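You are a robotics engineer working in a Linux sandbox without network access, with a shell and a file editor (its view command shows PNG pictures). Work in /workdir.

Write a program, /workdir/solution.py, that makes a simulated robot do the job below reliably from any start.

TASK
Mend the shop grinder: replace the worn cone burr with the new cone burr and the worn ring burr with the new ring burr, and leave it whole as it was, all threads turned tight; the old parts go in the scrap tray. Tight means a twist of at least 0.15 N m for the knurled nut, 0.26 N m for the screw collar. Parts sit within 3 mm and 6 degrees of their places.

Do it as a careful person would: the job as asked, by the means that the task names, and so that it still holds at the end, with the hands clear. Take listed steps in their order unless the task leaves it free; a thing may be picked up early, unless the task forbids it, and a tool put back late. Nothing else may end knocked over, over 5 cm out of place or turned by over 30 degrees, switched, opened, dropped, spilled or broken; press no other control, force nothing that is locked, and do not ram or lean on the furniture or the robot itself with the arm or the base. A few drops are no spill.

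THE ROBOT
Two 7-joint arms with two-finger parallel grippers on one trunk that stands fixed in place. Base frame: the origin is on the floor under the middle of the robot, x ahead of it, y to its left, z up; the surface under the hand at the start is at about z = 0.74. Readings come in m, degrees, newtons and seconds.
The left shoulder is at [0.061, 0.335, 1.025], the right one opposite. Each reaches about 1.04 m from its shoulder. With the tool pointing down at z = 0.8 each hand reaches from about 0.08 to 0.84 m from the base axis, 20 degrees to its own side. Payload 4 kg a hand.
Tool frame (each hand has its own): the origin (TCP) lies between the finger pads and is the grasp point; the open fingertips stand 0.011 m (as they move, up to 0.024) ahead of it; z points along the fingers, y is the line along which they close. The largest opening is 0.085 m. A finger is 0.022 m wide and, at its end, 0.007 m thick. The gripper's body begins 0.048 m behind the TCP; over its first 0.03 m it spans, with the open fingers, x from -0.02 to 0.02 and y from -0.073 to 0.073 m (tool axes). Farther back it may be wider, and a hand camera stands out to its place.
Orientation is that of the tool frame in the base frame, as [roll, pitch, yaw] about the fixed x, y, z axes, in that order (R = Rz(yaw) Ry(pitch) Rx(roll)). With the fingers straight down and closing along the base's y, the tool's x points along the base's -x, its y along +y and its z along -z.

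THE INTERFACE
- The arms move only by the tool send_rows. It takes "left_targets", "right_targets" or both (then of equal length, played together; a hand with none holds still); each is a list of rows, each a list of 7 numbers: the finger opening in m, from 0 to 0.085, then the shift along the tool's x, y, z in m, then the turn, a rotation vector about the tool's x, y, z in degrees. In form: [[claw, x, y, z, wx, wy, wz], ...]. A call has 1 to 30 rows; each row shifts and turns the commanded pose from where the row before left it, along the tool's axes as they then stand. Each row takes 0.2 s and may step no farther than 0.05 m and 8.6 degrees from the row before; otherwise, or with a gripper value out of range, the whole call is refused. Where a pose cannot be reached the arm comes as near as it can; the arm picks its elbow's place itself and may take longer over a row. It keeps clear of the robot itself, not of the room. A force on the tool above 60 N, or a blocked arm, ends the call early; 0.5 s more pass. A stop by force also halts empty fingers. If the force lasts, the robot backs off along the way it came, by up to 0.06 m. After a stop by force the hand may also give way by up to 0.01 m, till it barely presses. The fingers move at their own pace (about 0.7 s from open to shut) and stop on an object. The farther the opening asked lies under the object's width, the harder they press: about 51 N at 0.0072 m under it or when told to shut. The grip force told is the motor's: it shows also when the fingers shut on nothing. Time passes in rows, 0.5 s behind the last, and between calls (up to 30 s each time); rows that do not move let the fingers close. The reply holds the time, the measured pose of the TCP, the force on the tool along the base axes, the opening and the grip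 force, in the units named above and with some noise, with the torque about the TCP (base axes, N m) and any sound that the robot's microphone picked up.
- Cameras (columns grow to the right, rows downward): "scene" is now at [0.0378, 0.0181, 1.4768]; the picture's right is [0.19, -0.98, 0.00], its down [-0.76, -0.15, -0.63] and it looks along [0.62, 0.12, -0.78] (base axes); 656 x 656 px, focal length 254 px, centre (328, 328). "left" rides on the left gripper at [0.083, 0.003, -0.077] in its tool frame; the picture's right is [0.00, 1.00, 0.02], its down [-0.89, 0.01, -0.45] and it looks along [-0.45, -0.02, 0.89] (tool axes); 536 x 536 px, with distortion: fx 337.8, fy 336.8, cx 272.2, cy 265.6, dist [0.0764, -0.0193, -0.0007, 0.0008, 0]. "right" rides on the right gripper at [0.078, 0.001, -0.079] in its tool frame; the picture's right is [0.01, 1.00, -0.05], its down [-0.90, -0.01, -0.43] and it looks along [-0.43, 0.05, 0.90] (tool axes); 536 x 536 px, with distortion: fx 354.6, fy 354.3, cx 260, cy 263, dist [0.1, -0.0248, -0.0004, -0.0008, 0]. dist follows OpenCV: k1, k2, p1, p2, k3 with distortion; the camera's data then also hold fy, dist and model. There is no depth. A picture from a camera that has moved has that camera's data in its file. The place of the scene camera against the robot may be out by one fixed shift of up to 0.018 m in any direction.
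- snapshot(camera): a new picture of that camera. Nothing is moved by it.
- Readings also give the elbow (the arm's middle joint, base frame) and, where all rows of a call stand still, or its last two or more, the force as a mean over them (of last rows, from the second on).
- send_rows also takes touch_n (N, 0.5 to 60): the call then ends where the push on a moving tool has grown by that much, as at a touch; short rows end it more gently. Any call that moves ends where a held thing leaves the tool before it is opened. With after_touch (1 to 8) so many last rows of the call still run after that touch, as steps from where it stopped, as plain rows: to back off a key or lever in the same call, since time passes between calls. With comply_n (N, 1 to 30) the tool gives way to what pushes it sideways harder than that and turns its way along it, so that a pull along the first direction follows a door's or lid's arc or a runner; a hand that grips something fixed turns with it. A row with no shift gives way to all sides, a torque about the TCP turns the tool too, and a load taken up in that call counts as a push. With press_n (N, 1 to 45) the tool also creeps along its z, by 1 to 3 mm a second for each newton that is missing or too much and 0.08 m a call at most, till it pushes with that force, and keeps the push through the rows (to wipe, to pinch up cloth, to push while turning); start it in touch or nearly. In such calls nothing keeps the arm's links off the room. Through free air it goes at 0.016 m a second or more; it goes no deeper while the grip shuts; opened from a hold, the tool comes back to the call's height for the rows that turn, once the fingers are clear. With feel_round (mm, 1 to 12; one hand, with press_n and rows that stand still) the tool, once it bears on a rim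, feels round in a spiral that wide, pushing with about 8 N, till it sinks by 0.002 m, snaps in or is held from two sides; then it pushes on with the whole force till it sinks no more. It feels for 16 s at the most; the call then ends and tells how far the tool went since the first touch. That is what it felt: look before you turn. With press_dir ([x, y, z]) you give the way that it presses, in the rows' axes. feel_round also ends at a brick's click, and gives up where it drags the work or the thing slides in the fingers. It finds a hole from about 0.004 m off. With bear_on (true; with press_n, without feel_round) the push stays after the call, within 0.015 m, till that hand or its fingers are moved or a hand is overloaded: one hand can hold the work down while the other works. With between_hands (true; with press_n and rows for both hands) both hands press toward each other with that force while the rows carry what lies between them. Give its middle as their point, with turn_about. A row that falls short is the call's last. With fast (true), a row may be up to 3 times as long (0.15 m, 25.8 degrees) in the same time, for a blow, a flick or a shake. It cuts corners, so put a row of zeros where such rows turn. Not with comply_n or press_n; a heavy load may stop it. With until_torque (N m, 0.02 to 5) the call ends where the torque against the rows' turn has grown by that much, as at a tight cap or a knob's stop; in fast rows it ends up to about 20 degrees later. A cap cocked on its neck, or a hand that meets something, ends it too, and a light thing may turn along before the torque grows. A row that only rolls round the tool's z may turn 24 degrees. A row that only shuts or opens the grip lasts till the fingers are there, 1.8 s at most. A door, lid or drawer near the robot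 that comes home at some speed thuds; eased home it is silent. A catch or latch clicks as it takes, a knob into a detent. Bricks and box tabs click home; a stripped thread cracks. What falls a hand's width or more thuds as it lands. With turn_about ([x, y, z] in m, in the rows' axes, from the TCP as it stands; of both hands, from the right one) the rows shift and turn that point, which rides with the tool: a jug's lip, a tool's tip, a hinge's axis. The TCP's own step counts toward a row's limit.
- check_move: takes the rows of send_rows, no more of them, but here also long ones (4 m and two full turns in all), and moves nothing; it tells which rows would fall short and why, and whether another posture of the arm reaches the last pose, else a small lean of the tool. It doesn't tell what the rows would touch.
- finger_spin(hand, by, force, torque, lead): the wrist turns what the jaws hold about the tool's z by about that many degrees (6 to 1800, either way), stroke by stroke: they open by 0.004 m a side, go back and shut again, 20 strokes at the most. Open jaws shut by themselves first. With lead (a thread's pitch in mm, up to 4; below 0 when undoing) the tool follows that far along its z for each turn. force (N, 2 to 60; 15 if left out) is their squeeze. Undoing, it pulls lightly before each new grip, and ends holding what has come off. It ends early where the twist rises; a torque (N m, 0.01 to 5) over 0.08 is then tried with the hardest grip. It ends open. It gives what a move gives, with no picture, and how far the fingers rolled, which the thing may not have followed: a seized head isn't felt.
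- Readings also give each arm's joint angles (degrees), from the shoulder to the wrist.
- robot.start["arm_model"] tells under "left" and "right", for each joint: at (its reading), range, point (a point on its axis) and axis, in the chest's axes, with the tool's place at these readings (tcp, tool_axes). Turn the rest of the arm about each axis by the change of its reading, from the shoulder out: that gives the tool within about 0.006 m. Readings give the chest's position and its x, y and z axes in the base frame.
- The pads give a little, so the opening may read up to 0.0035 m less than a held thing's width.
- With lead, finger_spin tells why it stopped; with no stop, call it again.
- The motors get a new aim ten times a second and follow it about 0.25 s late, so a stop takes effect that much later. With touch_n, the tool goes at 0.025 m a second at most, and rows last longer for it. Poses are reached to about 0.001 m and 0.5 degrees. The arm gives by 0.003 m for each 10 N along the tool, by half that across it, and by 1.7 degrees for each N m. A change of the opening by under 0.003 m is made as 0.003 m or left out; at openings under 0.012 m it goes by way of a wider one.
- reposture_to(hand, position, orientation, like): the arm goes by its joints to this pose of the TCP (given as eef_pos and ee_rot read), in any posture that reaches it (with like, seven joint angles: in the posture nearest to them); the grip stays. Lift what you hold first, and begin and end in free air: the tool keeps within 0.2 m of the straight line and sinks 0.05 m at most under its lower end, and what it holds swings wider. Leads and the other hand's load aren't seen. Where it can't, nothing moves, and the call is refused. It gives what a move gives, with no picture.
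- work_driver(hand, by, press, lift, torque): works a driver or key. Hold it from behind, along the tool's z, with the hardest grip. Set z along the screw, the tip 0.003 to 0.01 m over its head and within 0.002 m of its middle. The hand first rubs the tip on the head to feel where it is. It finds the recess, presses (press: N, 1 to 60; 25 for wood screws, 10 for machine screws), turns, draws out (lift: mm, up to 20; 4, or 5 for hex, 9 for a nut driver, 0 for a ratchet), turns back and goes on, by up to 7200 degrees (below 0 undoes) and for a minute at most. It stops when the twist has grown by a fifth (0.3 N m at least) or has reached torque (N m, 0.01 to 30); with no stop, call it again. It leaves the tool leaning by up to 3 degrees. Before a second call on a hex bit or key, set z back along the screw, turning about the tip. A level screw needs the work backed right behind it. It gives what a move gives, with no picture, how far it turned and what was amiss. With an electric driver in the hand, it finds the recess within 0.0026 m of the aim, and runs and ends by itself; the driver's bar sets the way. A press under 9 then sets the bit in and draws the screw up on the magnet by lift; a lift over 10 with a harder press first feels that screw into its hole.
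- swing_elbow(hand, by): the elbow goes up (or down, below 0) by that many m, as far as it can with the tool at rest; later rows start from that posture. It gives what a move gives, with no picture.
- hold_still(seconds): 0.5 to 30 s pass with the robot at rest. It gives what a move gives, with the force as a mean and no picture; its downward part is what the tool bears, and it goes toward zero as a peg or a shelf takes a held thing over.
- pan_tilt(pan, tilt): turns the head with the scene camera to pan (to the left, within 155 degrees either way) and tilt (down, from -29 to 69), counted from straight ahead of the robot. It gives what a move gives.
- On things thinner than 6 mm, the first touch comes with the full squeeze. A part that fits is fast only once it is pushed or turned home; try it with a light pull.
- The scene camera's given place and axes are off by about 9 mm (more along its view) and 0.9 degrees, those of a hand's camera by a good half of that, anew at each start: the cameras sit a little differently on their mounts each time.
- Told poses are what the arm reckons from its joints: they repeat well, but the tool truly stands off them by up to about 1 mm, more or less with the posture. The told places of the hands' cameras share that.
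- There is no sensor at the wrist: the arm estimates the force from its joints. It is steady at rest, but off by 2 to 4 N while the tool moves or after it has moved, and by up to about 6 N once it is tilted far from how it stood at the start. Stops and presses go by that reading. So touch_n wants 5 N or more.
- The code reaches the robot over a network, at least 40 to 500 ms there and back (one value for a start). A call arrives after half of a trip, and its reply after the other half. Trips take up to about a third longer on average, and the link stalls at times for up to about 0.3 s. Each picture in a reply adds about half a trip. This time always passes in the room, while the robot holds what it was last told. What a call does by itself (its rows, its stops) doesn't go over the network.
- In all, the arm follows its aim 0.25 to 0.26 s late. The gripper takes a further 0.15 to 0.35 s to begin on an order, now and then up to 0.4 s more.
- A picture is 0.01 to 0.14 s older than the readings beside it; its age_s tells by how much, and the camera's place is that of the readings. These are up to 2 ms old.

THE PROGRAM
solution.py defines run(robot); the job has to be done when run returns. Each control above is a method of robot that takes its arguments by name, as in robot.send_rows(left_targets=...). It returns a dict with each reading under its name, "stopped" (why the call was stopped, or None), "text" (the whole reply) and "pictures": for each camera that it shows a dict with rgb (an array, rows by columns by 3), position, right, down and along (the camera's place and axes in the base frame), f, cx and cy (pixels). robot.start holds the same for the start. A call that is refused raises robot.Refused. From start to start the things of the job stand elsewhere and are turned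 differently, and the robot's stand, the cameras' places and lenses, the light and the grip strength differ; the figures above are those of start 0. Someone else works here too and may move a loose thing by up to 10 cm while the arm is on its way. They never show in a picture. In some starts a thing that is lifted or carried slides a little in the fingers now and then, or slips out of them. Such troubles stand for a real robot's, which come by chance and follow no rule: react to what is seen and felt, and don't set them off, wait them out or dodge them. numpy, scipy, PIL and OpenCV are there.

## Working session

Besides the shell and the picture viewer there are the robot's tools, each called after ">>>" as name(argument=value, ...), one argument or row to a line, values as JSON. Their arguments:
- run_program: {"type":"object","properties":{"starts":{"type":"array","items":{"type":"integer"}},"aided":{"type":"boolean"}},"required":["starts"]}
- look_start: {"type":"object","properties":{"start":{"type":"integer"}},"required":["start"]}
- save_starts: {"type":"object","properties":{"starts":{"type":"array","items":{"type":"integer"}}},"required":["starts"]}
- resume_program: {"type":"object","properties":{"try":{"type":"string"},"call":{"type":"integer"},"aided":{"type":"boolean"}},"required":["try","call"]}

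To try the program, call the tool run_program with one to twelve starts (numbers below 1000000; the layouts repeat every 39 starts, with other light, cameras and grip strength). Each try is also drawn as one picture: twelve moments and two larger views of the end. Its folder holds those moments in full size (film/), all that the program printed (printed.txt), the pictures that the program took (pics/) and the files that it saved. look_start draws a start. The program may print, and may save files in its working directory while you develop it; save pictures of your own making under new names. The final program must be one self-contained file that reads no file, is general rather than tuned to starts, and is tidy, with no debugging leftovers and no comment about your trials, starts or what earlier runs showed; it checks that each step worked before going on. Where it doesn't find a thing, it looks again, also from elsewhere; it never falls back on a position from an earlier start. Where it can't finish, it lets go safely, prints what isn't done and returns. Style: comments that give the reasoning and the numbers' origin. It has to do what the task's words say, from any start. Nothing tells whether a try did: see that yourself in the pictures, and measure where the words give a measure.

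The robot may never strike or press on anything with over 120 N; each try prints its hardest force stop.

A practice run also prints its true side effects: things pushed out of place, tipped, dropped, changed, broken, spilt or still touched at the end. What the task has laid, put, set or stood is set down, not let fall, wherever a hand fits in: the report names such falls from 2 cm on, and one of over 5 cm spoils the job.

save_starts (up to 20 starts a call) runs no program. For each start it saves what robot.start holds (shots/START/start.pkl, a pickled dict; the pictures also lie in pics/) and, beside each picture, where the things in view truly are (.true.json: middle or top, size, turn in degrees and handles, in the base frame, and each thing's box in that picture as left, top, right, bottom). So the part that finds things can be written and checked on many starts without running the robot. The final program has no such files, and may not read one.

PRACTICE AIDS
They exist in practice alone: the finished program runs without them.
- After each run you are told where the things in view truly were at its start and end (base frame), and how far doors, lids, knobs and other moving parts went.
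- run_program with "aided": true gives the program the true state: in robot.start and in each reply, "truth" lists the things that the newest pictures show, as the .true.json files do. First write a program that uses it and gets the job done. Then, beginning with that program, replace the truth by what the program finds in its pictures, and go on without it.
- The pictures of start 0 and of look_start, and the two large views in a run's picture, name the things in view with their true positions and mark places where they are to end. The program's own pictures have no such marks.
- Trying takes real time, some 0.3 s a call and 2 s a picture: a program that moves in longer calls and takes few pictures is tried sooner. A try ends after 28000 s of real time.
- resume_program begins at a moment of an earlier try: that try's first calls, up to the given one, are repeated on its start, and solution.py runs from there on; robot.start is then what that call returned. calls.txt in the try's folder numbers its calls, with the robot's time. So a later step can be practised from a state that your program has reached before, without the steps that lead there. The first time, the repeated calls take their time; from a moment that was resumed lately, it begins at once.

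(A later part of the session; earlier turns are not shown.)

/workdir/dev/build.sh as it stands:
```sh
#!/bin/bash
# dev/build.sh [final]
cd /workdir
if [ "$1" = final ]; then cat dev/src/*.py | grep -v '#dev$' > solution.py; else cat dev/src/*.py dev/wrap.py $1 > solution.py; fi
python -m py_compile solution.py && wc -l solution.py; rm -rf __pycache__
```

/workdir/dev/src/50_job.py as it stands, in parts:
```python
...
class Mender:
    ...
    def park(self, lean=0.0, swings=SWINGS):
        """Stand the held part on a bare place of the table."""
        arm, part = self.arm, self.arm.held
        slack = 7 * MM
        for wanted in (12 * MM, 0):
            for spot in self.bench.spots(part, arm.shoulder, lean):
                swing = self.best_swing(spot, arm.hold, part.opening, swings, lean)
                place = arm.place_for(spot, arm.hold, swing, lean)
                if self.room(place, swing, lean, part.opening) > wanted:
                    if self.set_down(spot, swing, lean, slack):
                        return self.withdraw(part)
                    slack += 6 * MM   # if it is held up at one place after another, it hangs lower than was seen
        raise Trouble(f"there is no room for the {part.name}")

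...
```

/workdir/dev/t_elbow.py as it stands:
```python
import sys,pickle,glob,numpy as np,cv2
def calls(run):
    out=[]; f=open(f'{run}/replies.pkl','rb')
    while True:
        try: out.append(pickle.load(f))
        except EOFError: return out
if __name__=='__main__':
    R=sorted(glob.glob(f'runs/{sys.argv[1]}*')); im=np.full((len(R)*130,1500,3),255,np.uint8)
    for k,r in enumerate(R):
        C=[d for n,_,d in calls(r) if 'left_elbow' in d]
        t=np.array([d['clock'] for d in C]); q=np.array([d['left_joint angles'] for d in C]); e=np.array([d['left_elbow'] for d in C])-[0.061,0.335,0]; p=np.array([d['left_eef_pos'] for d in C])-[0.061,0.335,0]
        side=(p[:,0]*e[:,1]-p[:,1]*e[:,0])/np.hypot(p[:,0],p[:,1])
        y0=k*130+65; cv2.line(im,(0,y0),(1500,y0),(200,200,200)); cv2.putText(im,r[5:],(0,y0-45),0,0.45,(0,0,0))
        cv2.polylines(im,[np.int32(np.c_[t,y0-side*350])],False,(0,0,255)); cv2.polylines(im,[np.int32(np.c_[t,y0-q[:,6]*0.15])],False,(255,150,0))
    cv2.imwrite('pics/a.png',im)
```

```bash
cd /workdir && sed -i 's/self.bench.spots(part, arm.shoulder, lean)/self.bench.spots(part, arm.shoulder)/' dev/src/50_job.py && sed -n 425,452p dev/src/50_job.py && grep -n "spots(" dev/src/*.py && dev/build.sh dev/drill.py
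```

```text
    def tip_over(self, part):
        """Turn a fallen part, held in the hand, from its top onto its side or from its side onto its foot.

        It is put down where there is room, taken again with the hand tilted one way, and put down
        with the hand tilted the other way, from where it tips the last few degrees by itself.
        """
        arm = self.arm
        spot, swing = max(((spot, swing) for spot in self.bench.spots(part, arm.shoulder) for swing in SWINGS),
                          key=lambda way: self.tipping_room(*way))
        dev('tip', spot, swing, self.tipping_room(spot, swing))  #dev
        # A tilt above zero raises the end on the camera's side.
        angle = TIP if abs(wrap(arm.twist)) > 90 else -TIP
        if self.tipping_room(spot, swing) < 0 or not self.set_down(spot, swing):
            raise Trouble(f"there is no room to stand up the {part.name}")
        arm.shift(arm.place + UP * 4 * MM)   # the fingers' corners dip as they tilt
        arm.tilt(part.in_jaws, -angle)
        if arm.grip(part):
            arm.shift(arm.aim + UP * 0.025, 10 * MM)
            arm.tilt(part.in_jaws, 2 * angle)
            arm.feel(arm.aim - UP * 0.04)
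            arm.release()
            part.foot, angle = spot, -angle
        arm.shift(arm.aim - arm.aim_axes[:, 2] * 0.06, 10 * MM)
        arm.tilt(np.zeros(3), angle)
        dev('tipped elbow', arm.elbow_drift())  #dev

    def set_down(self, foot, swing, lean=0.0, slack=7 * MM):
        """Stand the held part at a place; False, and still holding it, if something is in the way."""
dev/src/30_bench.py:121:    def spots(self, part, shoulder):
dev/src/50_job.py:432:        spot, swing = max(((spot, swing) for spot in self.bench.spots(part, arm.shoulder) for swing in SWINGS),
dev/src/50_job.py:471:            for spot in self.bench.spots(part, arm.shoulder):
1651 solution.py
```

>>> run_program(
  starts=[32,33,35,36],
  aided=true,
)

```text
start 32: the program ran to its end; ended at 3450 s after 1726 calls; force stops 0; side effects: none; picture: runs/027_start32/film.png
truly, at the start (base frame, m): new cone burr middle [0.467, 0.025, 0.751], turned -141.0 degrees; new ring burr middle [0.569, 0.029, 0.75], turned 54.0 degrees; bean hopper middle [0.504, 0.233, 0.945], turned -82.0 degrees; hopper lid middle [0.504, 0.233, 1.0], turned -82.0 degrees; screw collar middle [0.504, 0.233, 0.884], turned -82.0 degrees; scrap tray top [0.573, 0.467, 0.743], turned -90.0 degrees; outlet gate middle [0.442, -0.089, 0.78], turned -64.0 degrees; slotted block middle [0.442, -0.089, 0.75], turned -64.0 degrees; white bush middle [0.519, -0.14, 0.752], turned -79.0 degrees
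truly, at the end (base frame, m): bean hopper middle [0.65, 0.307, 0.784], turned -73.0 degrees; finger guard middle [0.65, 0.307, 0.783], turned -73.0 degrees; hopper lid middle [0.653, 0.123, 0.755], turned -134.0 degrees; knurled nut middle [0.504, 0.233, 0.9], turned -41.0 degrees; screw collar middle [0.504, 0.233, 0.884], turned -10.0 degrees; worn cone burr middle [0.574, 0.431, 0.755], turned -73.0 degrees; worn ring burr middle [0.574, 0.487, 0.754], turned -112.0 degrees; scrap tray top [0.573, 0.467, 0.743], turned -90.0 degrees; scrap tray middle [0.573, 0.467, 0.754], turned -90.0 degrees; outlet gate middle [0.442, -0.089, 0.78], turned -64.0 degrees; star knob middle [0.614, -0.078, 0.755], turned -78.0 degrees; slotted block middle [0.442, -0.089, 0.75], turned -64.0 degrees; leaflet middle [0.845, 0.054, 0.863], turned -102.0 degrees; white bush middle [0.519, -0.14, 0.752], turned -79.0 degrees; thick bleach bottle middle [0.787, 0.534, 0.872], turned -107.0 degrees

start 33: the program ran to its end; ended at 1714 s after 898 calls; force stops 0; side effects: gr cone on the floor; picture: runs/027_start33/film.png
truly, at the start (base frame, m): new cone burr middle [0.535, 0.129, 0.76], turned -25.0 degrees; new ring burr middle [0.634, 0.131, 0.759], turned 150.0 degrees; bean hopper middle [0.538, 0.251, 0.952], turned -82.0 degrees; hopper lid middle [0.538, 0.251, 1.006], turned -82.0 degrees; screw collar middle [0.538, 0.251, 0.891], turned -82.0 degrees; scrap tray top [0.623, 0.45, 0.752], turned -77.0 degrees; outlet gate middle [0.512, -0.113, 0.79], turned -113.0 degrees; slotted block middle [0.512, -0.113, 0.759], turned -113.0 degrees; white bush middle [0.596, -0.104, 0.761], turned -48.0 degrees
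truly, at the end (base frame, m):

start 35: the program ran to its end; ended at 3423 s after 1855 calls; force stops 0; side effects: none; picture: runs/027_start35/film.png
truly, at the start (base frame, m): new cone burr middle [0.535, 0.033, 0.753], turned 14.0 degrees; new ring burr middle [0.766, 0.089, 0.752], turned 137.0 degrees; bean hopper middle [0.658, 0.115, 0.944], turned -93.0 degrees; hopper lid middle [0.658, 0.115, 0.998], turned -93.0 degrees; screw collar middle [0.658, 0.115, 0.883], turned -93.0 degrees; scrap tray top [0.768, 0.284, 0.745], turned -79.0 degrees; chaff brush middle [0.594, -0.094, 0.841], turned -17.0 degrees; outlet gate middle [0.52, -0.226, 0.783], turned -42.0 degrees; slotted block middle [0.52, -0.226, 0.752], turned -42.0 degrees
truly, at the end (base frame, m): bean hopper middle [0.655, -0.026, 0.785], turned 9.0 degrees; finger guard middle [0.654, -0.027, 0.784], turned 8.0 degrees; hopper lid middle [0.619, 0.294, 0.757], turned -77.0 degrees; knurled nut middle [0.658, 0.115, 0.899], turned -132.0 degrees; screw collar middle [0.658, 0.115, 0.883], turned -127.0 degrees; worn cone burr middle [0.774, 0.248, 0.757], turned -80.0 degrees; worn ring burr middle [0.763, 0.304, 0.756], turned -120.0 degrees; scrap tray top [0.769, 0.284, 0.745], turned -79.0 degrees; chaff brush middle [0.594, -0.094, 0.841], turned -17.0 degrees; scrap tray middle [0.769, 0.284, 0.757], turned -79.0 degrees; leaflet middle [0.986, -0.014, 0.87], turned -107.0 degrees; white bush middle [0.655, -0.233, 0.754], turned -105.0 degrees; outlet gate middle [0.52, -0.226, 0.783], turned -42.0 degrees; star knob middle [0.738, -0.244, 0.756], turned -51.0 degrees; slotted block middle [0.52, -0.226, 0.752], turned -42.0 degrees

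start 36: the program ran to its end; ended at 3619 s after 1789 calls; force stops 0; side effects: none; picture: runs/027_start36/film.png
truly, at the start (base frame, m): new cone burr middle [0.477, 0.089, 0.754], turned 44.0 degrees; new ring burr middle [0.595, 0.145, 0.753], turned -85.0 degrees; bean hopper middle [0.507, 0.256, 0.956], turned -78.0 degrees; hopper lid middle [0.507, 0.256, 1.012], turned -78.0 degrees; screw collar middle [0.507, 0.256, 0.892], turned -78.0 degrees; scrap tray top [0.553, 0.444, 0.745], turned -82.0 degrees
truly, at the end (base frame, m): bean hopper middle [0.699, 0.385, 0.788], turned -65.0 degrees; hopper lid middle [0.422, 0.418, 0.758], turned -55.0 degrees; knurled nut middle [0.507, 0.256, 0.908], turned 122.0 degrees; screw collar middle [0.507, 0.256, 0.892], turned 162.0 degrees; worn cone burr middle [0.561, 0.409, 0.758], turned -120.0 degrees; worn ring burr middle [0.553, 0.465, 0.757], turned -97.0 degrees; scrap tray top [0.553, 0.444, 0.745], turned -82.0 degrees; scrap tray middle [0.553, 0.444, 0.755], turned -82.0 degrees; leaflet middle [0.817, 0.111, 0.866], turned -82.0 degrees; white bush middle [0.593, -0.066, 0.754], turned -60.0 degrees; outlet gate middle [0.525, -0.108, 0.783], turned -43.0 degrees; star knob middle [0.652, -0.069, 0.757], turned -24.0 degrees; slotted block middle [0.525, -0.108, 0.753], turned -43.0 degrees
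```

```bash
cd /workdir && python dev/drl.py 027 3200
```

```text
== runs/027_start32/log.txt

745:nut 0 [0:f82] p165/0 g-0.9 s-0 g-0.9 |R . [90:s77 f36] p253/0 g-0.9 s0 g-0.9 [180:f78 s50] p195/0 g0.8 s-0 972:done nut 0 180 
973:new cone burr 0 [0:f89] p180/0 g0.2 s0 g0.2 |R . [0:s58 t24 f20] p254/0 g7.7 s0 g7.4 [0:f79 s33 t25] p180/0 g0.2 s0 1160:done new cone burr 0 0 
1161:new cone burr 1 [0:f76] p120/0 g-0.4 s0 g-0.4 [0:s49 t26 f18] p248/0 g7.4 s0 g7.4 |R . [0:t77 s33 f30] p180/0 g7.7 s0 g7.7 [0:s49 t24 f16] p256/0 g7.7 s0 g7.7 [0:f77 s32 t24] p180/0 g0.2 s-0 1449:done new cone burr 1 0 
1450:new ring burr 0 [0:f81] p105/0 g-0.1 s-0 g-0.1 |R . [0:s48 t17 f16] p269/0 g0.8 s-0 g0.5 [0:f81 t41 s27] p210/0 g-0.1 s0 1632:done new ring burr 0 0 
1633:new ring burr 1 [0:f73] p195/0 g0.5 s-0 g-0.1 [0:s54 f20 t18] p91/0 g-0.1 s0 g0.5 |R . [0:t61 f42 s21] p210/0 g-0.1 s-0 g-0.1 [0:s57 f18 t18] p92/0 g0.5 s0 g0.5 [0:f79 t43 s28] p210/0 g-0.1 s0 1927:done new ring burr 1 0 
1928:spacer 0 [0:f73] p180/0 g-1.2 s-0 g-1.2 |R . [90:s68 f33] p109/0 g-0.9 s-2 g-0.9 [90:f75 s40] p195/0 g-1.2 s-0 2118:done spacer 0 90 
2119:collar 0 [0:f80] p180/0 g0.4 2151:failed collar there is no room to stand up the collar
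== runs/027_start33/log.txt

699:nut 0 [0:f78] p210/0 g0.6 s0 g0.6 |R . [90:s73 f34] p237/0 g-0.6 s0 g-1.0 [180:f83 s48] p105/0 g-1.0 s0 921:done nut 0 180 
922:new cone burr 0 [0:f76] p135/0 g-0.1 s3 969:failed new cone burr the arm was stopped (stopped in row 11 (left hand): the arm was blocked (upper arm on something outside); the commanded pose is now the measured one) 
972:new ring burr 0 [0:f73] p165/0 g0.0 s-0 g0.0 |R . . [90:s48 f29 t23] p256/0 g0.4 s2 g0.0 [90:f86 t38 s26] p300/0 g0.0 s0 1208:done new ring burr 0 90 
1209:new ring burr 1 [90:f90] p45/0 g0.0 s-0 1259:failed new ring burr the arm was stopped (stopped in row 12 (left hand): the arm was blocked (upper arm on something outside); the commanded pose is now the measured one) 
1262:spacer 0 [0:f76] p75/0 g0.2 1296:failed spacer there is no room to stand up the spacer 
1313:collar 0 [0:f78] p180/0 g0.1 1344:failed collar there is no room to stand up the collar <the new cone burr slipped out of the fingers.> <the arm was stopped (stopped in row 8 (left hand):> <the new cone burr gave trouble 2 times. Not done: >
== runs/027_start35/log.txt

654:nut 0 [0:f73] p75/0 g-8.4 g-8.4 . [0:f81] p45/0 [0:f81] p90/0 g0.4 s-0 g0.4 |R . [90:s74 f33] p258/0 g-0.8 s0 g-0.8 [0:f78 s43] p165/0 g-0.8 s0 970:done nut 0 0 
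971:new cone burr 0 [0:f76] p60/0 g-0.3 s0 g-0.3 |R . . [101:s43 f20 t19] p120/0 g6.8 s0 g6.8 [0:f72 s26 t21] p180/0 g-0.1 s0 1210:done new cone burr 0 0 
1211:new cone burr 1 [0:f75] p195/0 g-0.1 s1 g-0.1 . p114/0 g7.5 s-0 g7.5 |R . [180:t64 s29 f25] p180/0 g7.3 s0 g7.3 [101:s50 f19 t18] p114/0 g7.5 s-0 g6.8 [0:f73 s30 t22] p180/0 g-0.1 s1 1575:done new cone burr 1 0 
1576:new ring burr 0 [0:f85] p180/5 g0.2 s-0 [0:f75] p105/0 g0.2 s0 g0.2 |R . [90:s48 f17 t16] p104/0 g-0.2 s-0 g0.2 [0:f79 t43 s28] p120/0 g-0.2 s0 1858:done new ring burr 0 0 
1859:new ring burr 1 [0:f72] p105/0 g-0.2 s0 g-0.2 [90:s44 t16 f15] p105/0 g-0.2 s-0 g-0.9 |R . [166:t67 f47 s23] p120/0 g-0.2 s-0 g-0.2 [90:s50 t17 f15] p104/0 g-0.2 s-0 g0.2 [0:f80 t42 s25] p120/0 g-0.2 s0 2223:done new ring burr 1 0 
2224:spacer 0 [0:f78] p135/0 g0.3 s1 g0.3 |R . [90:s65 f27] p222/0 g-0.9 s0 g-0.9 [0:f74 s36] p210/0 g0.3 s-0 2448:done spacer 0 0 
2449:collar 0 [0:f69] p195/0 g-0.0 s0 g-0.0 |R . [99:s52 f17 t13] p226/0 g8.3 s0 g8.8 [0:f66 t25 s24] p300/0 g-0.0 s1 2673:done collar 0 0
== runs/027_start36/log.txt

683:nut 0 [0:f81] p210/0 g-0.7 s-0 g-0.7 |R . [90:s76 f32] p268/0 g-0.7 s-0 g-0.7 [0:f80 s46] p195/0 g0.4 s-0 911:done nut 0 0 
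912:new cone burr 0 [0:f85] p180/0 g0.2 s0 g0.2 |R . [101:s48 t19 f17] p256/0 g8.0 s-0 g7.3 [0:f82 s26 t22] p180/0 g0.2 s0 1141:done new cone burr 0 0 
1142:new cone burr 1 [0:f86] p180/0 g0.2 s-0 g0.2 [101:s50 t18 f18] p257/0 g8.0 s-0 g8.0 |R . [180:t67 s30 f29] p180/0 g7.8 s0 g7.8 [101:s45 t20 f15] p257/0 g7.8 s-0 g0.2 [0:f81 s25 t21] p180/0 g0.2 s-0 1507:done new cone burr 1 0 
1508:new ring burr 0 [0:f68] p135/0 g0.5 s-0 g0.5 |R . [90:s59 t19 f17] p240/0 g-0.0 s0 g0.5 [0:f82 t39 s26] p180/0 g-0.9 s-0 1733:done new ring burr 0 0 
1734:new ring burr 1 [0:f73] p180/0 g-0.9 s-0 g-0.9 [90:s52 t20 f15] p239/0 g-0.9 s-0 g-0.0 |R . [167:t57 f41 s22] p195/0 g-0.4 s-0 g-0.4 [90:s48 t17 f16] p240/0 g0.5 s-0 g0.5 [0:f80 t36 s25] p180/0 g-0.4 s-0 2097:done new ring burr 1 0 
2098:spacer 0 [0:f70] p165/0 g-1.2 s-0 g-1.2 |R . [90:s72 f30] p132/0 g-1.2 s-2 g-1.2 [0:f68 s35] p135/0 g0.4 s-0 2332:done spacer 0 0 
2333:collar 0 [0:f77] p180/0 g0.2 s-0 g0.2 |R . [99:s54 t19 f18] p244/0 g9.4 s0 g8.9 . [0:f72 t26 s22] p180/0 g0.7 s0 2593:done collar 0 0
```

```bash
cd /workdir && cat dev/lg.sh; grep -n "^tip\|^tipped\|^carry.*elbow" runs/027_start33/log.txt | cut -c1-120; sed -n 948,972p runs/027_start33/log.txt | cut -c1-260
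```

```text
#!/bin/bash
# lg.sh run from-pattern nlines
grep -v "= scrap tray" runs/$1/log.txt | grep -m1 -A$3 -B${4:-0} -E "$2" | sed -e 's/stopped in row/ROW/; s/(left hand): the//; s/        =/ =/' | cut -c1-${W:-190}
88:carry lid 0 elbow -0.0311
140:carry hopper 0 elbow -0.0626
226:carry collar 0 elbow -0.04
376:carry worn ring burr 0 elbow -0.0381
436:carry nut 0 elbow -0.0429
578:carry spacer 0 elbow -0.0687
640:carry worn cone burr 0 elbow -0.0521
700:carry nut 0 elbow -0.0347
726:tip [0.3908 0.1203 0.7476] 60.0 0.0067
764:tipped elbow -0.0551
766:carry nut 0 elbow -0.0551
829:tip [0.3908 0.1203 0.7476] 60.0 0.004
868:tipped elbow -0.0435
923:carry new cone burr 0 elbow -0.0416
952:tip [0.3628 0.2283 0.7476] 105.0 0.0033
973:carry new ring burr 0 elbow -0.0787
1007:tip [0.3708 0.2843 0.7476] 75.0 0.0
1050:tipped elbow -0.0924
1052:carry new ring burr 0 elbow -0.0924
1133:tip [0.3708 0.2843 0.7476] 75.0 0.0026
1158:tipped elbow -0.1653
1210:carry new ring burr 0 elbow -0.0988
1242:tip [0.3708 0.2843 0.7476] 75.0 0.0
1263:carry spacer 0 elbow -0.0849
1295:tip [0.6628 0.1803 0.7476] 285.0 -0.0021
1314:carry collar 0 elbow -0.0443
1343:tip [0.4628 0.1243 0.7476] 210.0 -0.0003
1371:carry new cone burr 0 elbow -0.0271
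1403:carry new cone burr 1 elbow 0.0366
  549 send n=5 c=33.5 {'touch_n': 6} t=1069.4 p=[0.5354 0.128 0.7853] r=[-179.8 0.1 -68.6] w=0.0336 g=0.1 F=[-3.2 0.3 2.6] T=[-0.17 -0.14 -0.16] q3=4.7  
  550 send n=1 c=14.5  t=1070.8 p=[0.5353 0.128 0.7855] r=[-179.8 0.1 -68.6] w=0.0224 g=35.0 F=[-3.2 0.4 2.6] T=[-0.18 -0.15 -0.16] q3=4.7  
grip new cone burr -0.1
  551 send n=3 c=14.5  t=1072.2 p=[0.5352 0.1279 0.8058] r=[-179.8 0.1 -68.6] w=0.0224 g=34.1 F=[-2.0 2.4 1.2] T=[-0.25 -0.04 -0.21] q3=4.7  
tip [0.3628 0.2283 0.7476] 105.0 0.0033
travel [0.3629 0.2286 0.8851] 105.0 0.0 level 0.148
  552 send n=3 c=14.5  t=1074.7 p=[0.5354 0.1278 0.8962] r=[-179.8 0.1 -68.6] w=0.0224 g=34.3 F=[-0.4 2.2 0.4] T=[-0.37 0.1 -0.24] q3=6.3  
  553 send n=7 c=14.5  t=1077.0 p=[0.3618 0.228 0.8949] r=[180.0 0.0 -94.1] w=0.0224 g=34.7 F=[-0.6 0.2 -0.1] T=[-0.11 0.02 -0.15] q3=-1.5  
  554 send n=1 c=14.5  t=1078.0 p=[0.362 0.2281 0.8849] r=[180.0 0.1 -94.1] w=0.0224 g=34.4 F=[-1.3 0.8 1.1] T=[-0.15 -0.03 -0.15] q3=-1.4  
  555 send n=5 c=14.5  t=1079.8 p=[0.3621 0.2284 0.8345] r=[180.0 0.1 -94.1] w=0.022 g=33.5 F=[-0.2 1.2 0.1] T=[-0.1 0.12 -0.17] q3=-1.5  
  556 send n=7 c=14.5 {'touch_n': 6} t=1082.0 p=[0.3621 0.2282 0.8009] r=[180.0 0.1 -94.1] w=0.022 g=34.1 F=[-1.1 2.8 -1.0] T=[-0.47 -0.05 -0.11] q3=-0.1  
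  557 send n=1 c=14.5  t=1083.0 p=[0.3631 0.2286 0.7997] r=[-180.0 0.1 -94.6] w=0.022 g=33.5 F=[-0.8 2.5 -0.5] T=[-0.3 -0.01 -0.11] q3=-0.2  
  558 send n=2 c=14.5 {'touch_n': 6} t=1084.1 p=[0.3628 0.2288 0.7929] r=[-180.0 0.1 -94.6] w=0.022 g=33.7 F=[-0.7 2.1 0.0] T=[-0.34 -0.03 -0.09] q3=-0.2  
  559 send n=1 c=14.5  t=1085.1 p=[0.3632 0.2284 0.7923] r=[-179.8 -0.4 -94.1] w=0.022 g=33.9 F=[-0.9 1.6 0.2] T=[-0.34 0.04 -0.08] q3=-0.7  
  560 send n=12 c=14.5 {'touch_n': 6} t=1086.8 p=[0.3634 0.2284 0.7878] r=[-179.8 -0.3 -94.1] w=0.022 g=33.7 F=[-0.5 1.8 0.9] T=[-0.37 0.0 -0.18] q3=-0.7 stopped in row 4 (left hand): the force on the tool changed by as much 
  561 send n=1 c=14.5  t=1087.8 p=[0.3635 0.2284 0.7878] r=[-179.8 -0.3 -94.1] w=0.022 g=34.3 F=[-1.4 2.5 5.9] T=[-0.38 0.04 -0.19] q3=-0.7  
set new cone burr True [ 0.6487 -0.2194  2.6917]
  562 send n=1 c=33.5  t=1089.6 p=[0.3634 0.2284 0.7878] r=[-179.8 -0.3 -94.1] w=0.0332 g=0.1 F=[-0.5 1.8 0.9] T=[-0.36 0.0 -0.18] q3=-0.7  
VS new cone burr [0.3635 0.2279 0.7503] [-171.5   98.9    2.3]
  563 send n=1 c=33.5  t=1090.6 p=[0.3633 0.2277 0.7916] r=[-179.8 -0.4 -94.1] w=0.0336 g=0.1 F=[-0.4 1.3 0.1] T=[-0.27 0.05 -0.22] q3=-0.8  
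  564 send n=12 c=33.5  t=1094.2 p=[0.3649 0.2367 0.7898] r=[-179.5 -28.2 -95.3] w=0.0332 g=0.1 F=[0.3 1.4 1.6] T=[-0.04 0.07 0.08] q3=-35.2 stopped in row 11 (left hand): the arm was blocked (upper arm on somet ['the left upper arm leant on something up to 31
DRILL failed new cone burr the arm was stopped (stopped in row 11 (left hand): the arm was blocked (upper arm on something outside); the commanded pose is now the measured one)
  565 send n=1 c=43.5  t=1095.8 p=[0.365 0.2367 0.7898] r=[-179.5 -28.1 -95.3] w=0.0433 g=0.1 F=[0.4 1.4 1.7] T=[-0.03 0.07 0.07] q3=-35.2  
  566 send n=9 c=43.5  t=1098.5 p=[0.3657 0.236 0.8303] r=[-173.0 -1.6 -93.5] w=0.0433 g=0.0 F=[-1.1 0.9 -0.1] T=[-0.2 -0.09 -0.2] q3=0.7  
DRILL new ring burr 0
```

View /workdir/runs/027_start33/film.png

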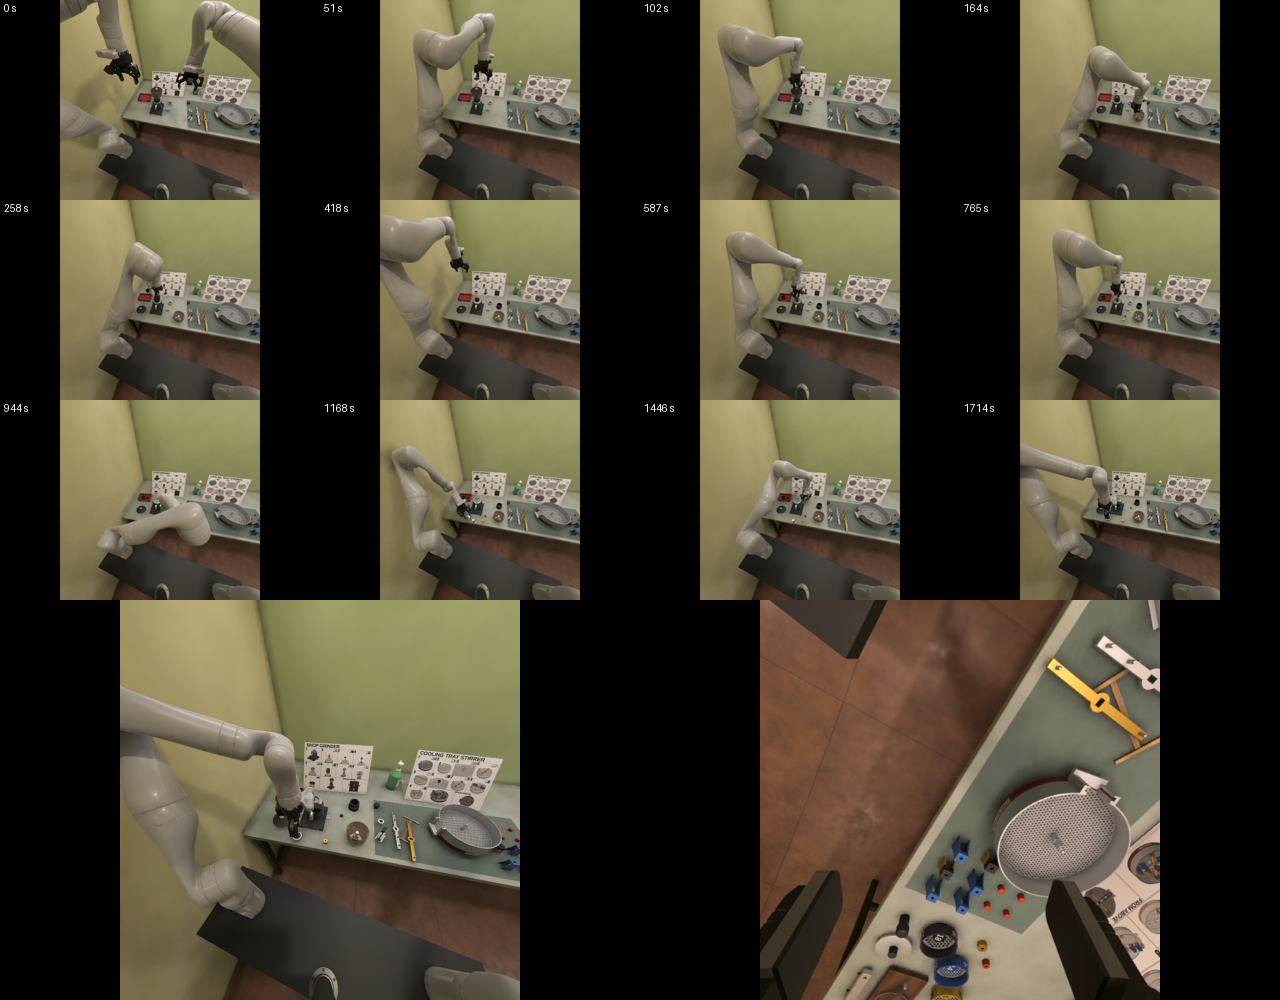

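```bash
cd /workdir && sed -n 1371,1440p runs/027_start33/log.txt | grep -v "= scrap" | cut -c1-330 | sed -e 's/ T=\[[^]]*\]//' | cut -c1-260; grep -o "the left upper arm leant.*" runs/027_start33/log.txt
```

```text
carry new cone burr 0 elbow -0.0271
travel [0.3635 0.2279 0.8376] 150.0 0.0 level 0.163
  823 send n=3 c=85.0  t=1585.9 p=[0.6626 0.0528 0.9108] r=[-179.8 -0.2 -40.3] w=0.0848 g=0.0 F=[-1.0 2.2 -1.2] q3=9.3  ['hardest press of base trunk or arm so far: 71 N']
  824 send n=12 c=85.0  t=1589.1 p=[0.3622 0.2284 0.9096] r=[179.9 -0.4 -49.4] w=0.0848 g=0.1 F=[-0.2 0.6 1.7] q3=7.4  ['hardest press of base trunk or arm so far: 71 N']
  825 send n=3 c=85.0  t=1590.5 p=[0.3621 0.2279 0.8362] r=[179.8 -0.1 -49.4] w=0.0848 g=0.0 F=[-1.0 0.6 2.4] q3=5.9  ['hardest press of base trunk or arm so far: 71 N']
  826 send n=1 c=85.0  t=1591.5 p=[0.3626 0.2277 0.8368] r=[179.9 -0.2 -49.5] w=0.0848 g=0.0 F=[-0.7 0.5 2.6] q3=5.9  ['hardest press of base trunk or arm so far: 71 N']
  827 snapshot {'camera': 'left'}
travel [0.3635 0.2279 0.8376] 240.0 0.0 level 0.09
  828 send n=11 c=85.0  t=1594.9 p=[0.3636 0.2279 0.8363] r=[180.0 -0.1 40.8] w=0.0848 g=0.0 F=[-1.1 1.6 1.9] q3=31.9  ['hardest press of base trunk or arm so far: 71 N']
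  829 send n=1 c=85.0  t=1595.9 p=[0.3636 0.2278 0.8363] r=[180.0 -0.1 40.6] w=0.0848 g=0.0 F=[-1.0 1.4 2.0] q3=31.9  ['hardest press of base trunk or arm so far: 71 N']
  830 snapshot {'camera': 'left'}
inspect new cone burr 0.09 [0.46 0.75 0.69 0.45 0.41 0.36 0.28 0.24 0.28 0.27] {'foot': 0.75}
inspect dz 0.675 [0.97 0.94]
slot [0.0067 0.0093] 36.0
VS new cone burr [0.3632 0.2279 0.7479] [ 0.2 -0.1 -0.1]
pick new cone burr 255.0 0.0 0.015
travel [0.3632 0.2279 0.8312] 255.0 0.0 level 0.09
  831 send n=2 c=33.5  t=1598.1 p=[0.3623 0.2277 0.8371] r=[179.8 -0.1 55.6] w=0.0332 g=0.1 F=[-0.2 2.0 1.4] q3=36.0  ['hardest press of base trunk or arm so far: 71 N']
  832 send n=1 c=33.5  t=1599.1 p=[0.3626 0.2275 0.8299] r=[179.9 -0.1 55.5] w=0.0332 g=0.0 F=[-0.6 1.5 2.1] q3=34.9  ['hardest press of base trunk or arm so far: 71 N']
  833 send n=6 c=33.5 {'touch_n': 6} t=1601.1 p=[0.3629 0.2278 0.8002] r=[179.8 -0.1 55.5] w=0.0332 g=0.1 F=[-1.0 0.7 1.4] q3=29.7  ['hardest press of base trunk or arm so far: 71 N']
  834 send n=1 c=33.5  t=1602.1 p=[0.3631 0.2279 0.7994] r=[179.8 -0.1 55.5] w=0.0332 g=0.1 F=[-1.2 1.0 2.0] q3=29.5  ['hardest press of base trunk or arm so far: 71 N']
  835 send n=2 c=33.5 {'touch_n': 6} t=1603.2 p=[0.363 0.228 0.7928] r=[-179.9 0.3 55.5] w=0.0332 g=0.0 F=[-0.8 1.3 2.5] q3=28.2  ['hardest press of base trunk or arm so far: 71 N']
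  836 send n=1 c=33.5  t=1604.2 p=[0.3632 0.2279 0.7913] r=[179.8 -0.1 55.5] w=0.0332 g=0.1 F=[-0.7 0.7 2.3] q3=27.9  ['hardest press of base trunk or arm so far: 71 N']
  837 send n=4 c=33.5 {'touch_n': 6} t=1605.8 p=[0.3637 0.2277 0.7858] r=[179.8 -0.1 55.5] w=0.0332 g=0.1 F=[-0.8 0.5 2.5] q3=26.8  ['hardest press of base trunk or arm so far: 71 N']
  838 send n=1 c=14.5  t=1607.4 p=[0.3636 0.2278 0.7859] r=[179.8 -0.1 55.5] w=0.0228 g=35.0 F=[-0.7 0.5 2.5] q3=26.8  ['hardest press of base trunk or arm so far: 71 N']
grip new cone burr 0.3
  839 send n=3 c=14.5  t=1608.8 p=[0.3639 0.2279 0.8051] r=[179.8 -0.1 55.5] w=0.0228 g=34.1 F=[-0.8 -0.2 0.8] q3=30.5  ['hardest press of base trunk or arm so far: 71 N']
travel [0.539  0.2504 0.9806] 217.537 0.0 level 0.233
  840 send n=6 c=14.5  t=1610.7 p=[0.3635 0.2273 0.945] r=[-180.0 -0.2 55.5] w=0.0144 g=0.0 F=[-0.9 0.4 -0.2] q3=46.3 stopped in row 5 (left hand): the held thing left the tool; the comman ['heard: thud' 'hardest press of base trunk or arm so far: 71 N']
PRINT Beginning this step anew, as the new cone burr slipped out of the fingers.
  841 send n=1 c=24.5  t=1612.1 p=[0.3635 0.2274 0.945] r=[-180.0 -0.2 55.6] w=0.0244 g=0.1 F=[-1.2 0.5 0.0] q3=46.3  ['heard: thud thud thud thud' 'hardest press of base trunk or arm so far: 71 N']
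  842 send n=9 c=24.5  t=1614.7 p=[0.363 0.2272 0.9854] r=[-180.0 -0.1 55.5] w=0.0244 g=0.0 F=[-1.0 1.6 -0.2] q3=46.2  ['hardest press of base trunk or arm so far: 71 N']
carry new cone burr 1 elbow 0.0366
travel [0.5059 0.1548 1.16  ] 180 0.0 level 0.412
  843 send n=6 c=24.5  t=1616.7 p=[0.3625 0.2276 1.1606] r=[179.9 -0.2 55.5] w=0.0244 g=0.1 F=[-1.1 1.2 2.0] q3=42.3  ['hardest press of base trunk or arm so far: 71 N']
  844 send n=10 c=24.5  t=1620.2 p=[0.5049 0.1551 1.1599] r=[179.7 0.0 -22.2] w=0.0244 g=0.1 F=[-1.6 0.3 0.9] q3=35.4  ['hardest press of base trunk or arm so far: 71 N']
  845 repo n= c= {'hand': 'left' 'position': [0.5059048925425487 0.154834418959383 1.16] 'orientation': [180.0 0.0 -22.045635102475774] 'like': [np.float64(39.04563510247576) 20 22 70 0 90 0]} t=1622.1 p=[0.5055 0.1543 1.161] r=[180.0 0.3 -22.1] w=0.0244 g=0.1
travel [0.3634 0.2273 0.8376] 150.0 0.0 level 0.413
  846 send n=6 c=85.0  t=1624.9 p=[0.3645 0.2275 1.1592] r=[-179.9 -0.3 -49.7] w=0.0853 g=0.1 F=[-1.0 1.0 1.2] q3=12.0  ['hardest press of base trunk or arm so far: 71 N']
  847 send n=11 c=85.0  t=1627.9 p=[0.3653 0.2272 0.8347] r=[-179.9 -0.1 -49.6] w=0.0853 g=0.1 F=[-1.9 0.6 1.2] q3=8.2  ['hardest press of base trunk or arm so far: 71 N']
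  848 send n=1 c=85.0  t=1628.8 p=[0.3656 0.2268 0.8355] r=[-179.9 -0.3 -49.6] w=0.0853 g=0.3 F=[-1.4 0.4 1.2] q3=8.2  ['hardest press of base trunk or arm so far: 71 N']
  849 snapshot {'camera': 'left'}
travel [0.3634 0.2273 0.8376] 202.5 0.0 level 0.09
  850 send n=7 c=85.0  t=1631.5 p=[0.366 0.227 0.8354] r=[179.7 -0.4 2.9] w=0.0853 g=0.1 F=[-0.1 -0.5 1.5] q3=23.9  ['hardest press of base trunk or arm so far: 71 N']
  851 send n=1 c=85.0  t=1632.5 p=[0.3662 0.227 0.8356] r=[179.7 -0.4 2.8] w=0.0853 g=0.0 F=[-0.3 -0.4 1.3] q3=23.9  ['hardest press of base trunk or arm so far: 71 N']
  852 snapshot {'camera': 'left'}
travel [0.3634 0.2273 0.8376] 255.0 0.0 level 0.09
  853 send n=7 c=85.0  t=1635.1 p=[0.3655 0.2266 0.8355] r=[179.7 -0.2 55.3] w=0.0853 g=0.0 F=[-1.4 0.5 0.8] q3=38.2  ['hardest press of base trunk or arm so far: 71 N']
  854 send n=1 c=85.0  t=1636.1 p=[0.3654 0.2268 0.8356] r=[179.7 -0.2 55.4] w=0.0853 g=0.1 F=[-1.6 0.5 0.9] q3=38.2  ['hardest press of base trunk or arm so far: 71 N']
  855 snapshot {'camera': 'left'}
inspect new cone burr 0.09 [0.12 0.13 0.13 0.14 0.12 0.12 0.12 0.11 0.13 0.17] {'top': 0.1, 'side': 0.18, 'foot': 0.17}
travel [0.4676 0.2054 1.1364] 180 7.6644 level 0.389
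  856 send n=10 c=85.0  t=1643.2 p=[0.3636 0.2276 1.1355] r=[179.5 -0.2 55.4] w=0.0853 g=0.0 F=[-1.1 1.9 1.0] q3=43.7  ['hardest press of base trunk or arm so far: 71 N']
  857 send n=10 c=85.0  t=1646.0 p=[0.469 0.2055 1.1348] r=[-180.0 -7.9 -17.6] w=0.0853 g=0.0 F=[-1.1 1.9 -0.4] q3=45.9  ['hardest press of base trunk or arm so far: 71 N']
  858 send n=1 c=85.0  t=1647.0 p=[0.4688 0.2053 1.135] r=[-179.9 -8.1 -17.6] w=0.0853 g=0.1 F=[-1.2 1.4 -0.2] q3=45.9  ['hardest press of base trunk or arm so far: 71 N']
  859 snapshot {'camera': 'left'}
travel [0.452  0.2438 1.1262] 180 0.0 level 0.389
  860 send n=2 c=85.0  t=1648.6 p=[0.4528 0.2436 1.1347] r=[179.9 -0.2 -13.1] w=0.0853 g=0.1 F=[-1.2 -0.5 2.5] q3=47.4  ['hardest press of base trunk or arm so far: 71 N']
  861 send n=1 c=85.0  t=1649.6 p=[0.4531 0.2439 1.1243] r=[180.0 -0.2 -13.2] w=0.0853 g=0.1 F=[-0.8 0.4 1.9] q3=47.2  ['hardest press of base trunk or arm so far: 71 N']
  862 send n=1 c=85.0  t=1650.6 p=[0.4529 0.2439 1.1247] r=[179.9 -0.2 -13.2] w=0.0853 g=0.0 F=[-0.8 0.4 2.0] q3=47.2  ['hardest press of base trunk or arm so far: 71 N']
  863 snapshot {'camera': 'left'}
travel [0.4084 0.1232 1.1288] 180 1.5756 level 0.381
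  864 send n=1 c=85.0  t=1652.0 p=[0.4528 0.2442 1.1272] r=[180.0 -0.2 -13.2] w=0.0853 g=0.0 F=[-0.9 0.8 1.5] q3=47.1  ['hardest press of base trunk or arm so far: 71 N']
  865 send n=5 c=85.0  t=1653.8 p=[0.4093 0.1233 1.1283] r=[-179.8 -1.7 -31.5] w=0.0853 g=0.0 F=[-0.9 2.2 0.6] q3=40.2  ['hardest press of base trunk or arm so far: 71 N']
  866 send n=1 c=85.0  t=1654.8 p=[0.4095 0.1238 1.1281] r=[-179.9 -1.7 -31.3] w=0.0853 g=0.1 F=[-1.0 2.0 0.5] q3=40.2  ['hardest press of base trunk or arm so far: 71 N']
  867 snapshot {'camera': 'left'}
sighting new cone burr [0.4039 0.1478] 0.4088 top
sighting new cone burr [0.2359 0.3308] 0.3825 side
sighting new cone burr [0.3244 0.2513] 0.3595 side
sighting new cone burr [0.2359 0.3518] 0.3472 side
the left upper arm leant on something up to 31 N']
the left upper arm leant on something up to 13 N']
the left upper arm leant on something up to 10 N']
the left upper arm leant on something up to 10 N']
the left upper arm leant on something up to 54 N' 'hardest press of base trunk or arm so far: 51 N']
the left upper arm leant on something up to 41 N' 'hardest press of base trunk or arm so far: 51 N']
the left upper arm leant on something up to 71 N' 'hardest press of base trunk or arm so far: 71 N']
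the left upper arm leant on something up to 66 N' 'hardest press of base trunk or arm so far: 71 N']
the left upper arm leant on something up to 69 N' 'hardest press of base trunk or arm so far: 71 N']
the left upper arm leant on something up to 31 N' 'hardest press of base trunk or arm so far: 71 N']
```

```bash
cd /workdir && cat dev/t_wall.py; cat dev/data.py | head -60
```

```text
import sys; sys.path.insert(0,'dev')
from t_elbow import *
import re
for r in sorted(glob.glob(f'runs/{sys.argv[1]}*')):
    C=calls(r); h,bare,axis,mount,sc=pickle.load(open(r+'/bench.pkl','rb'))
    back=[float(l.split()[1]) for l in open(r+'/log.txt') if re.match(r'back [\d.]+$',l)][0]
    left=np.array([-np.sin(np.radians(back)),np.cos(np.radians(back)),0])
    e=np.array([(np.array(d['left_elbow'])-axis)@left if 'left_elbow' in d else -1 for n,k,d in C]); e[:4]=0
    i=e.argmax(); d=C[i][2]; p=np.array(d['left_eef_pos'])
    if e[i]>float(sys.argv[2]): print(r[5:],'sh',round((np.array([.061,.335,0])-axis)@left,2),'elbow',e[i].round(3),'call',i,'tcp left',round((p-axis)@left,2),'R',np.hypot(p[0]-.061,p[1]-.335).round(2),'z',p[2],np.round(d['left_joint angles']))
import pickle, glob, json, numpy as np
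from PIL import Image
def load(run):
    """calls of a run: (name, kw, reply) with pictures filled in"""
    out=[]; f=open(f'runs/{run}/replies.pkl','rb')
    while True:
        try: out.append(pickle.load(f))
        except EOFError: break
    files={c:sorted(glob.glob(f'runs/{run}/pics/*_{c}.png'),key=lambda p:int(p.split('/')[-1].split('_')[0])) for c in ('left','right','scene')}
    for name,kw,d in out:
        for c,p in d['pictures'].items():
            while files[c]:
                fn=files[c].pop(0); j=json.load(open(fn[:-4]+'.json'))
                if np.allclose(j['position'],p['position'],atol=2e-4): p['file']=fn; p['rgb']=np.array(Image.open(fn).convert('RGB')); break
    return out
def truths(calls):
    T={}
    for _,_,d in calls:
        for t in d.get('truth') or []:
            if 'centre' in t: T[t['name']]=t
    return T
```

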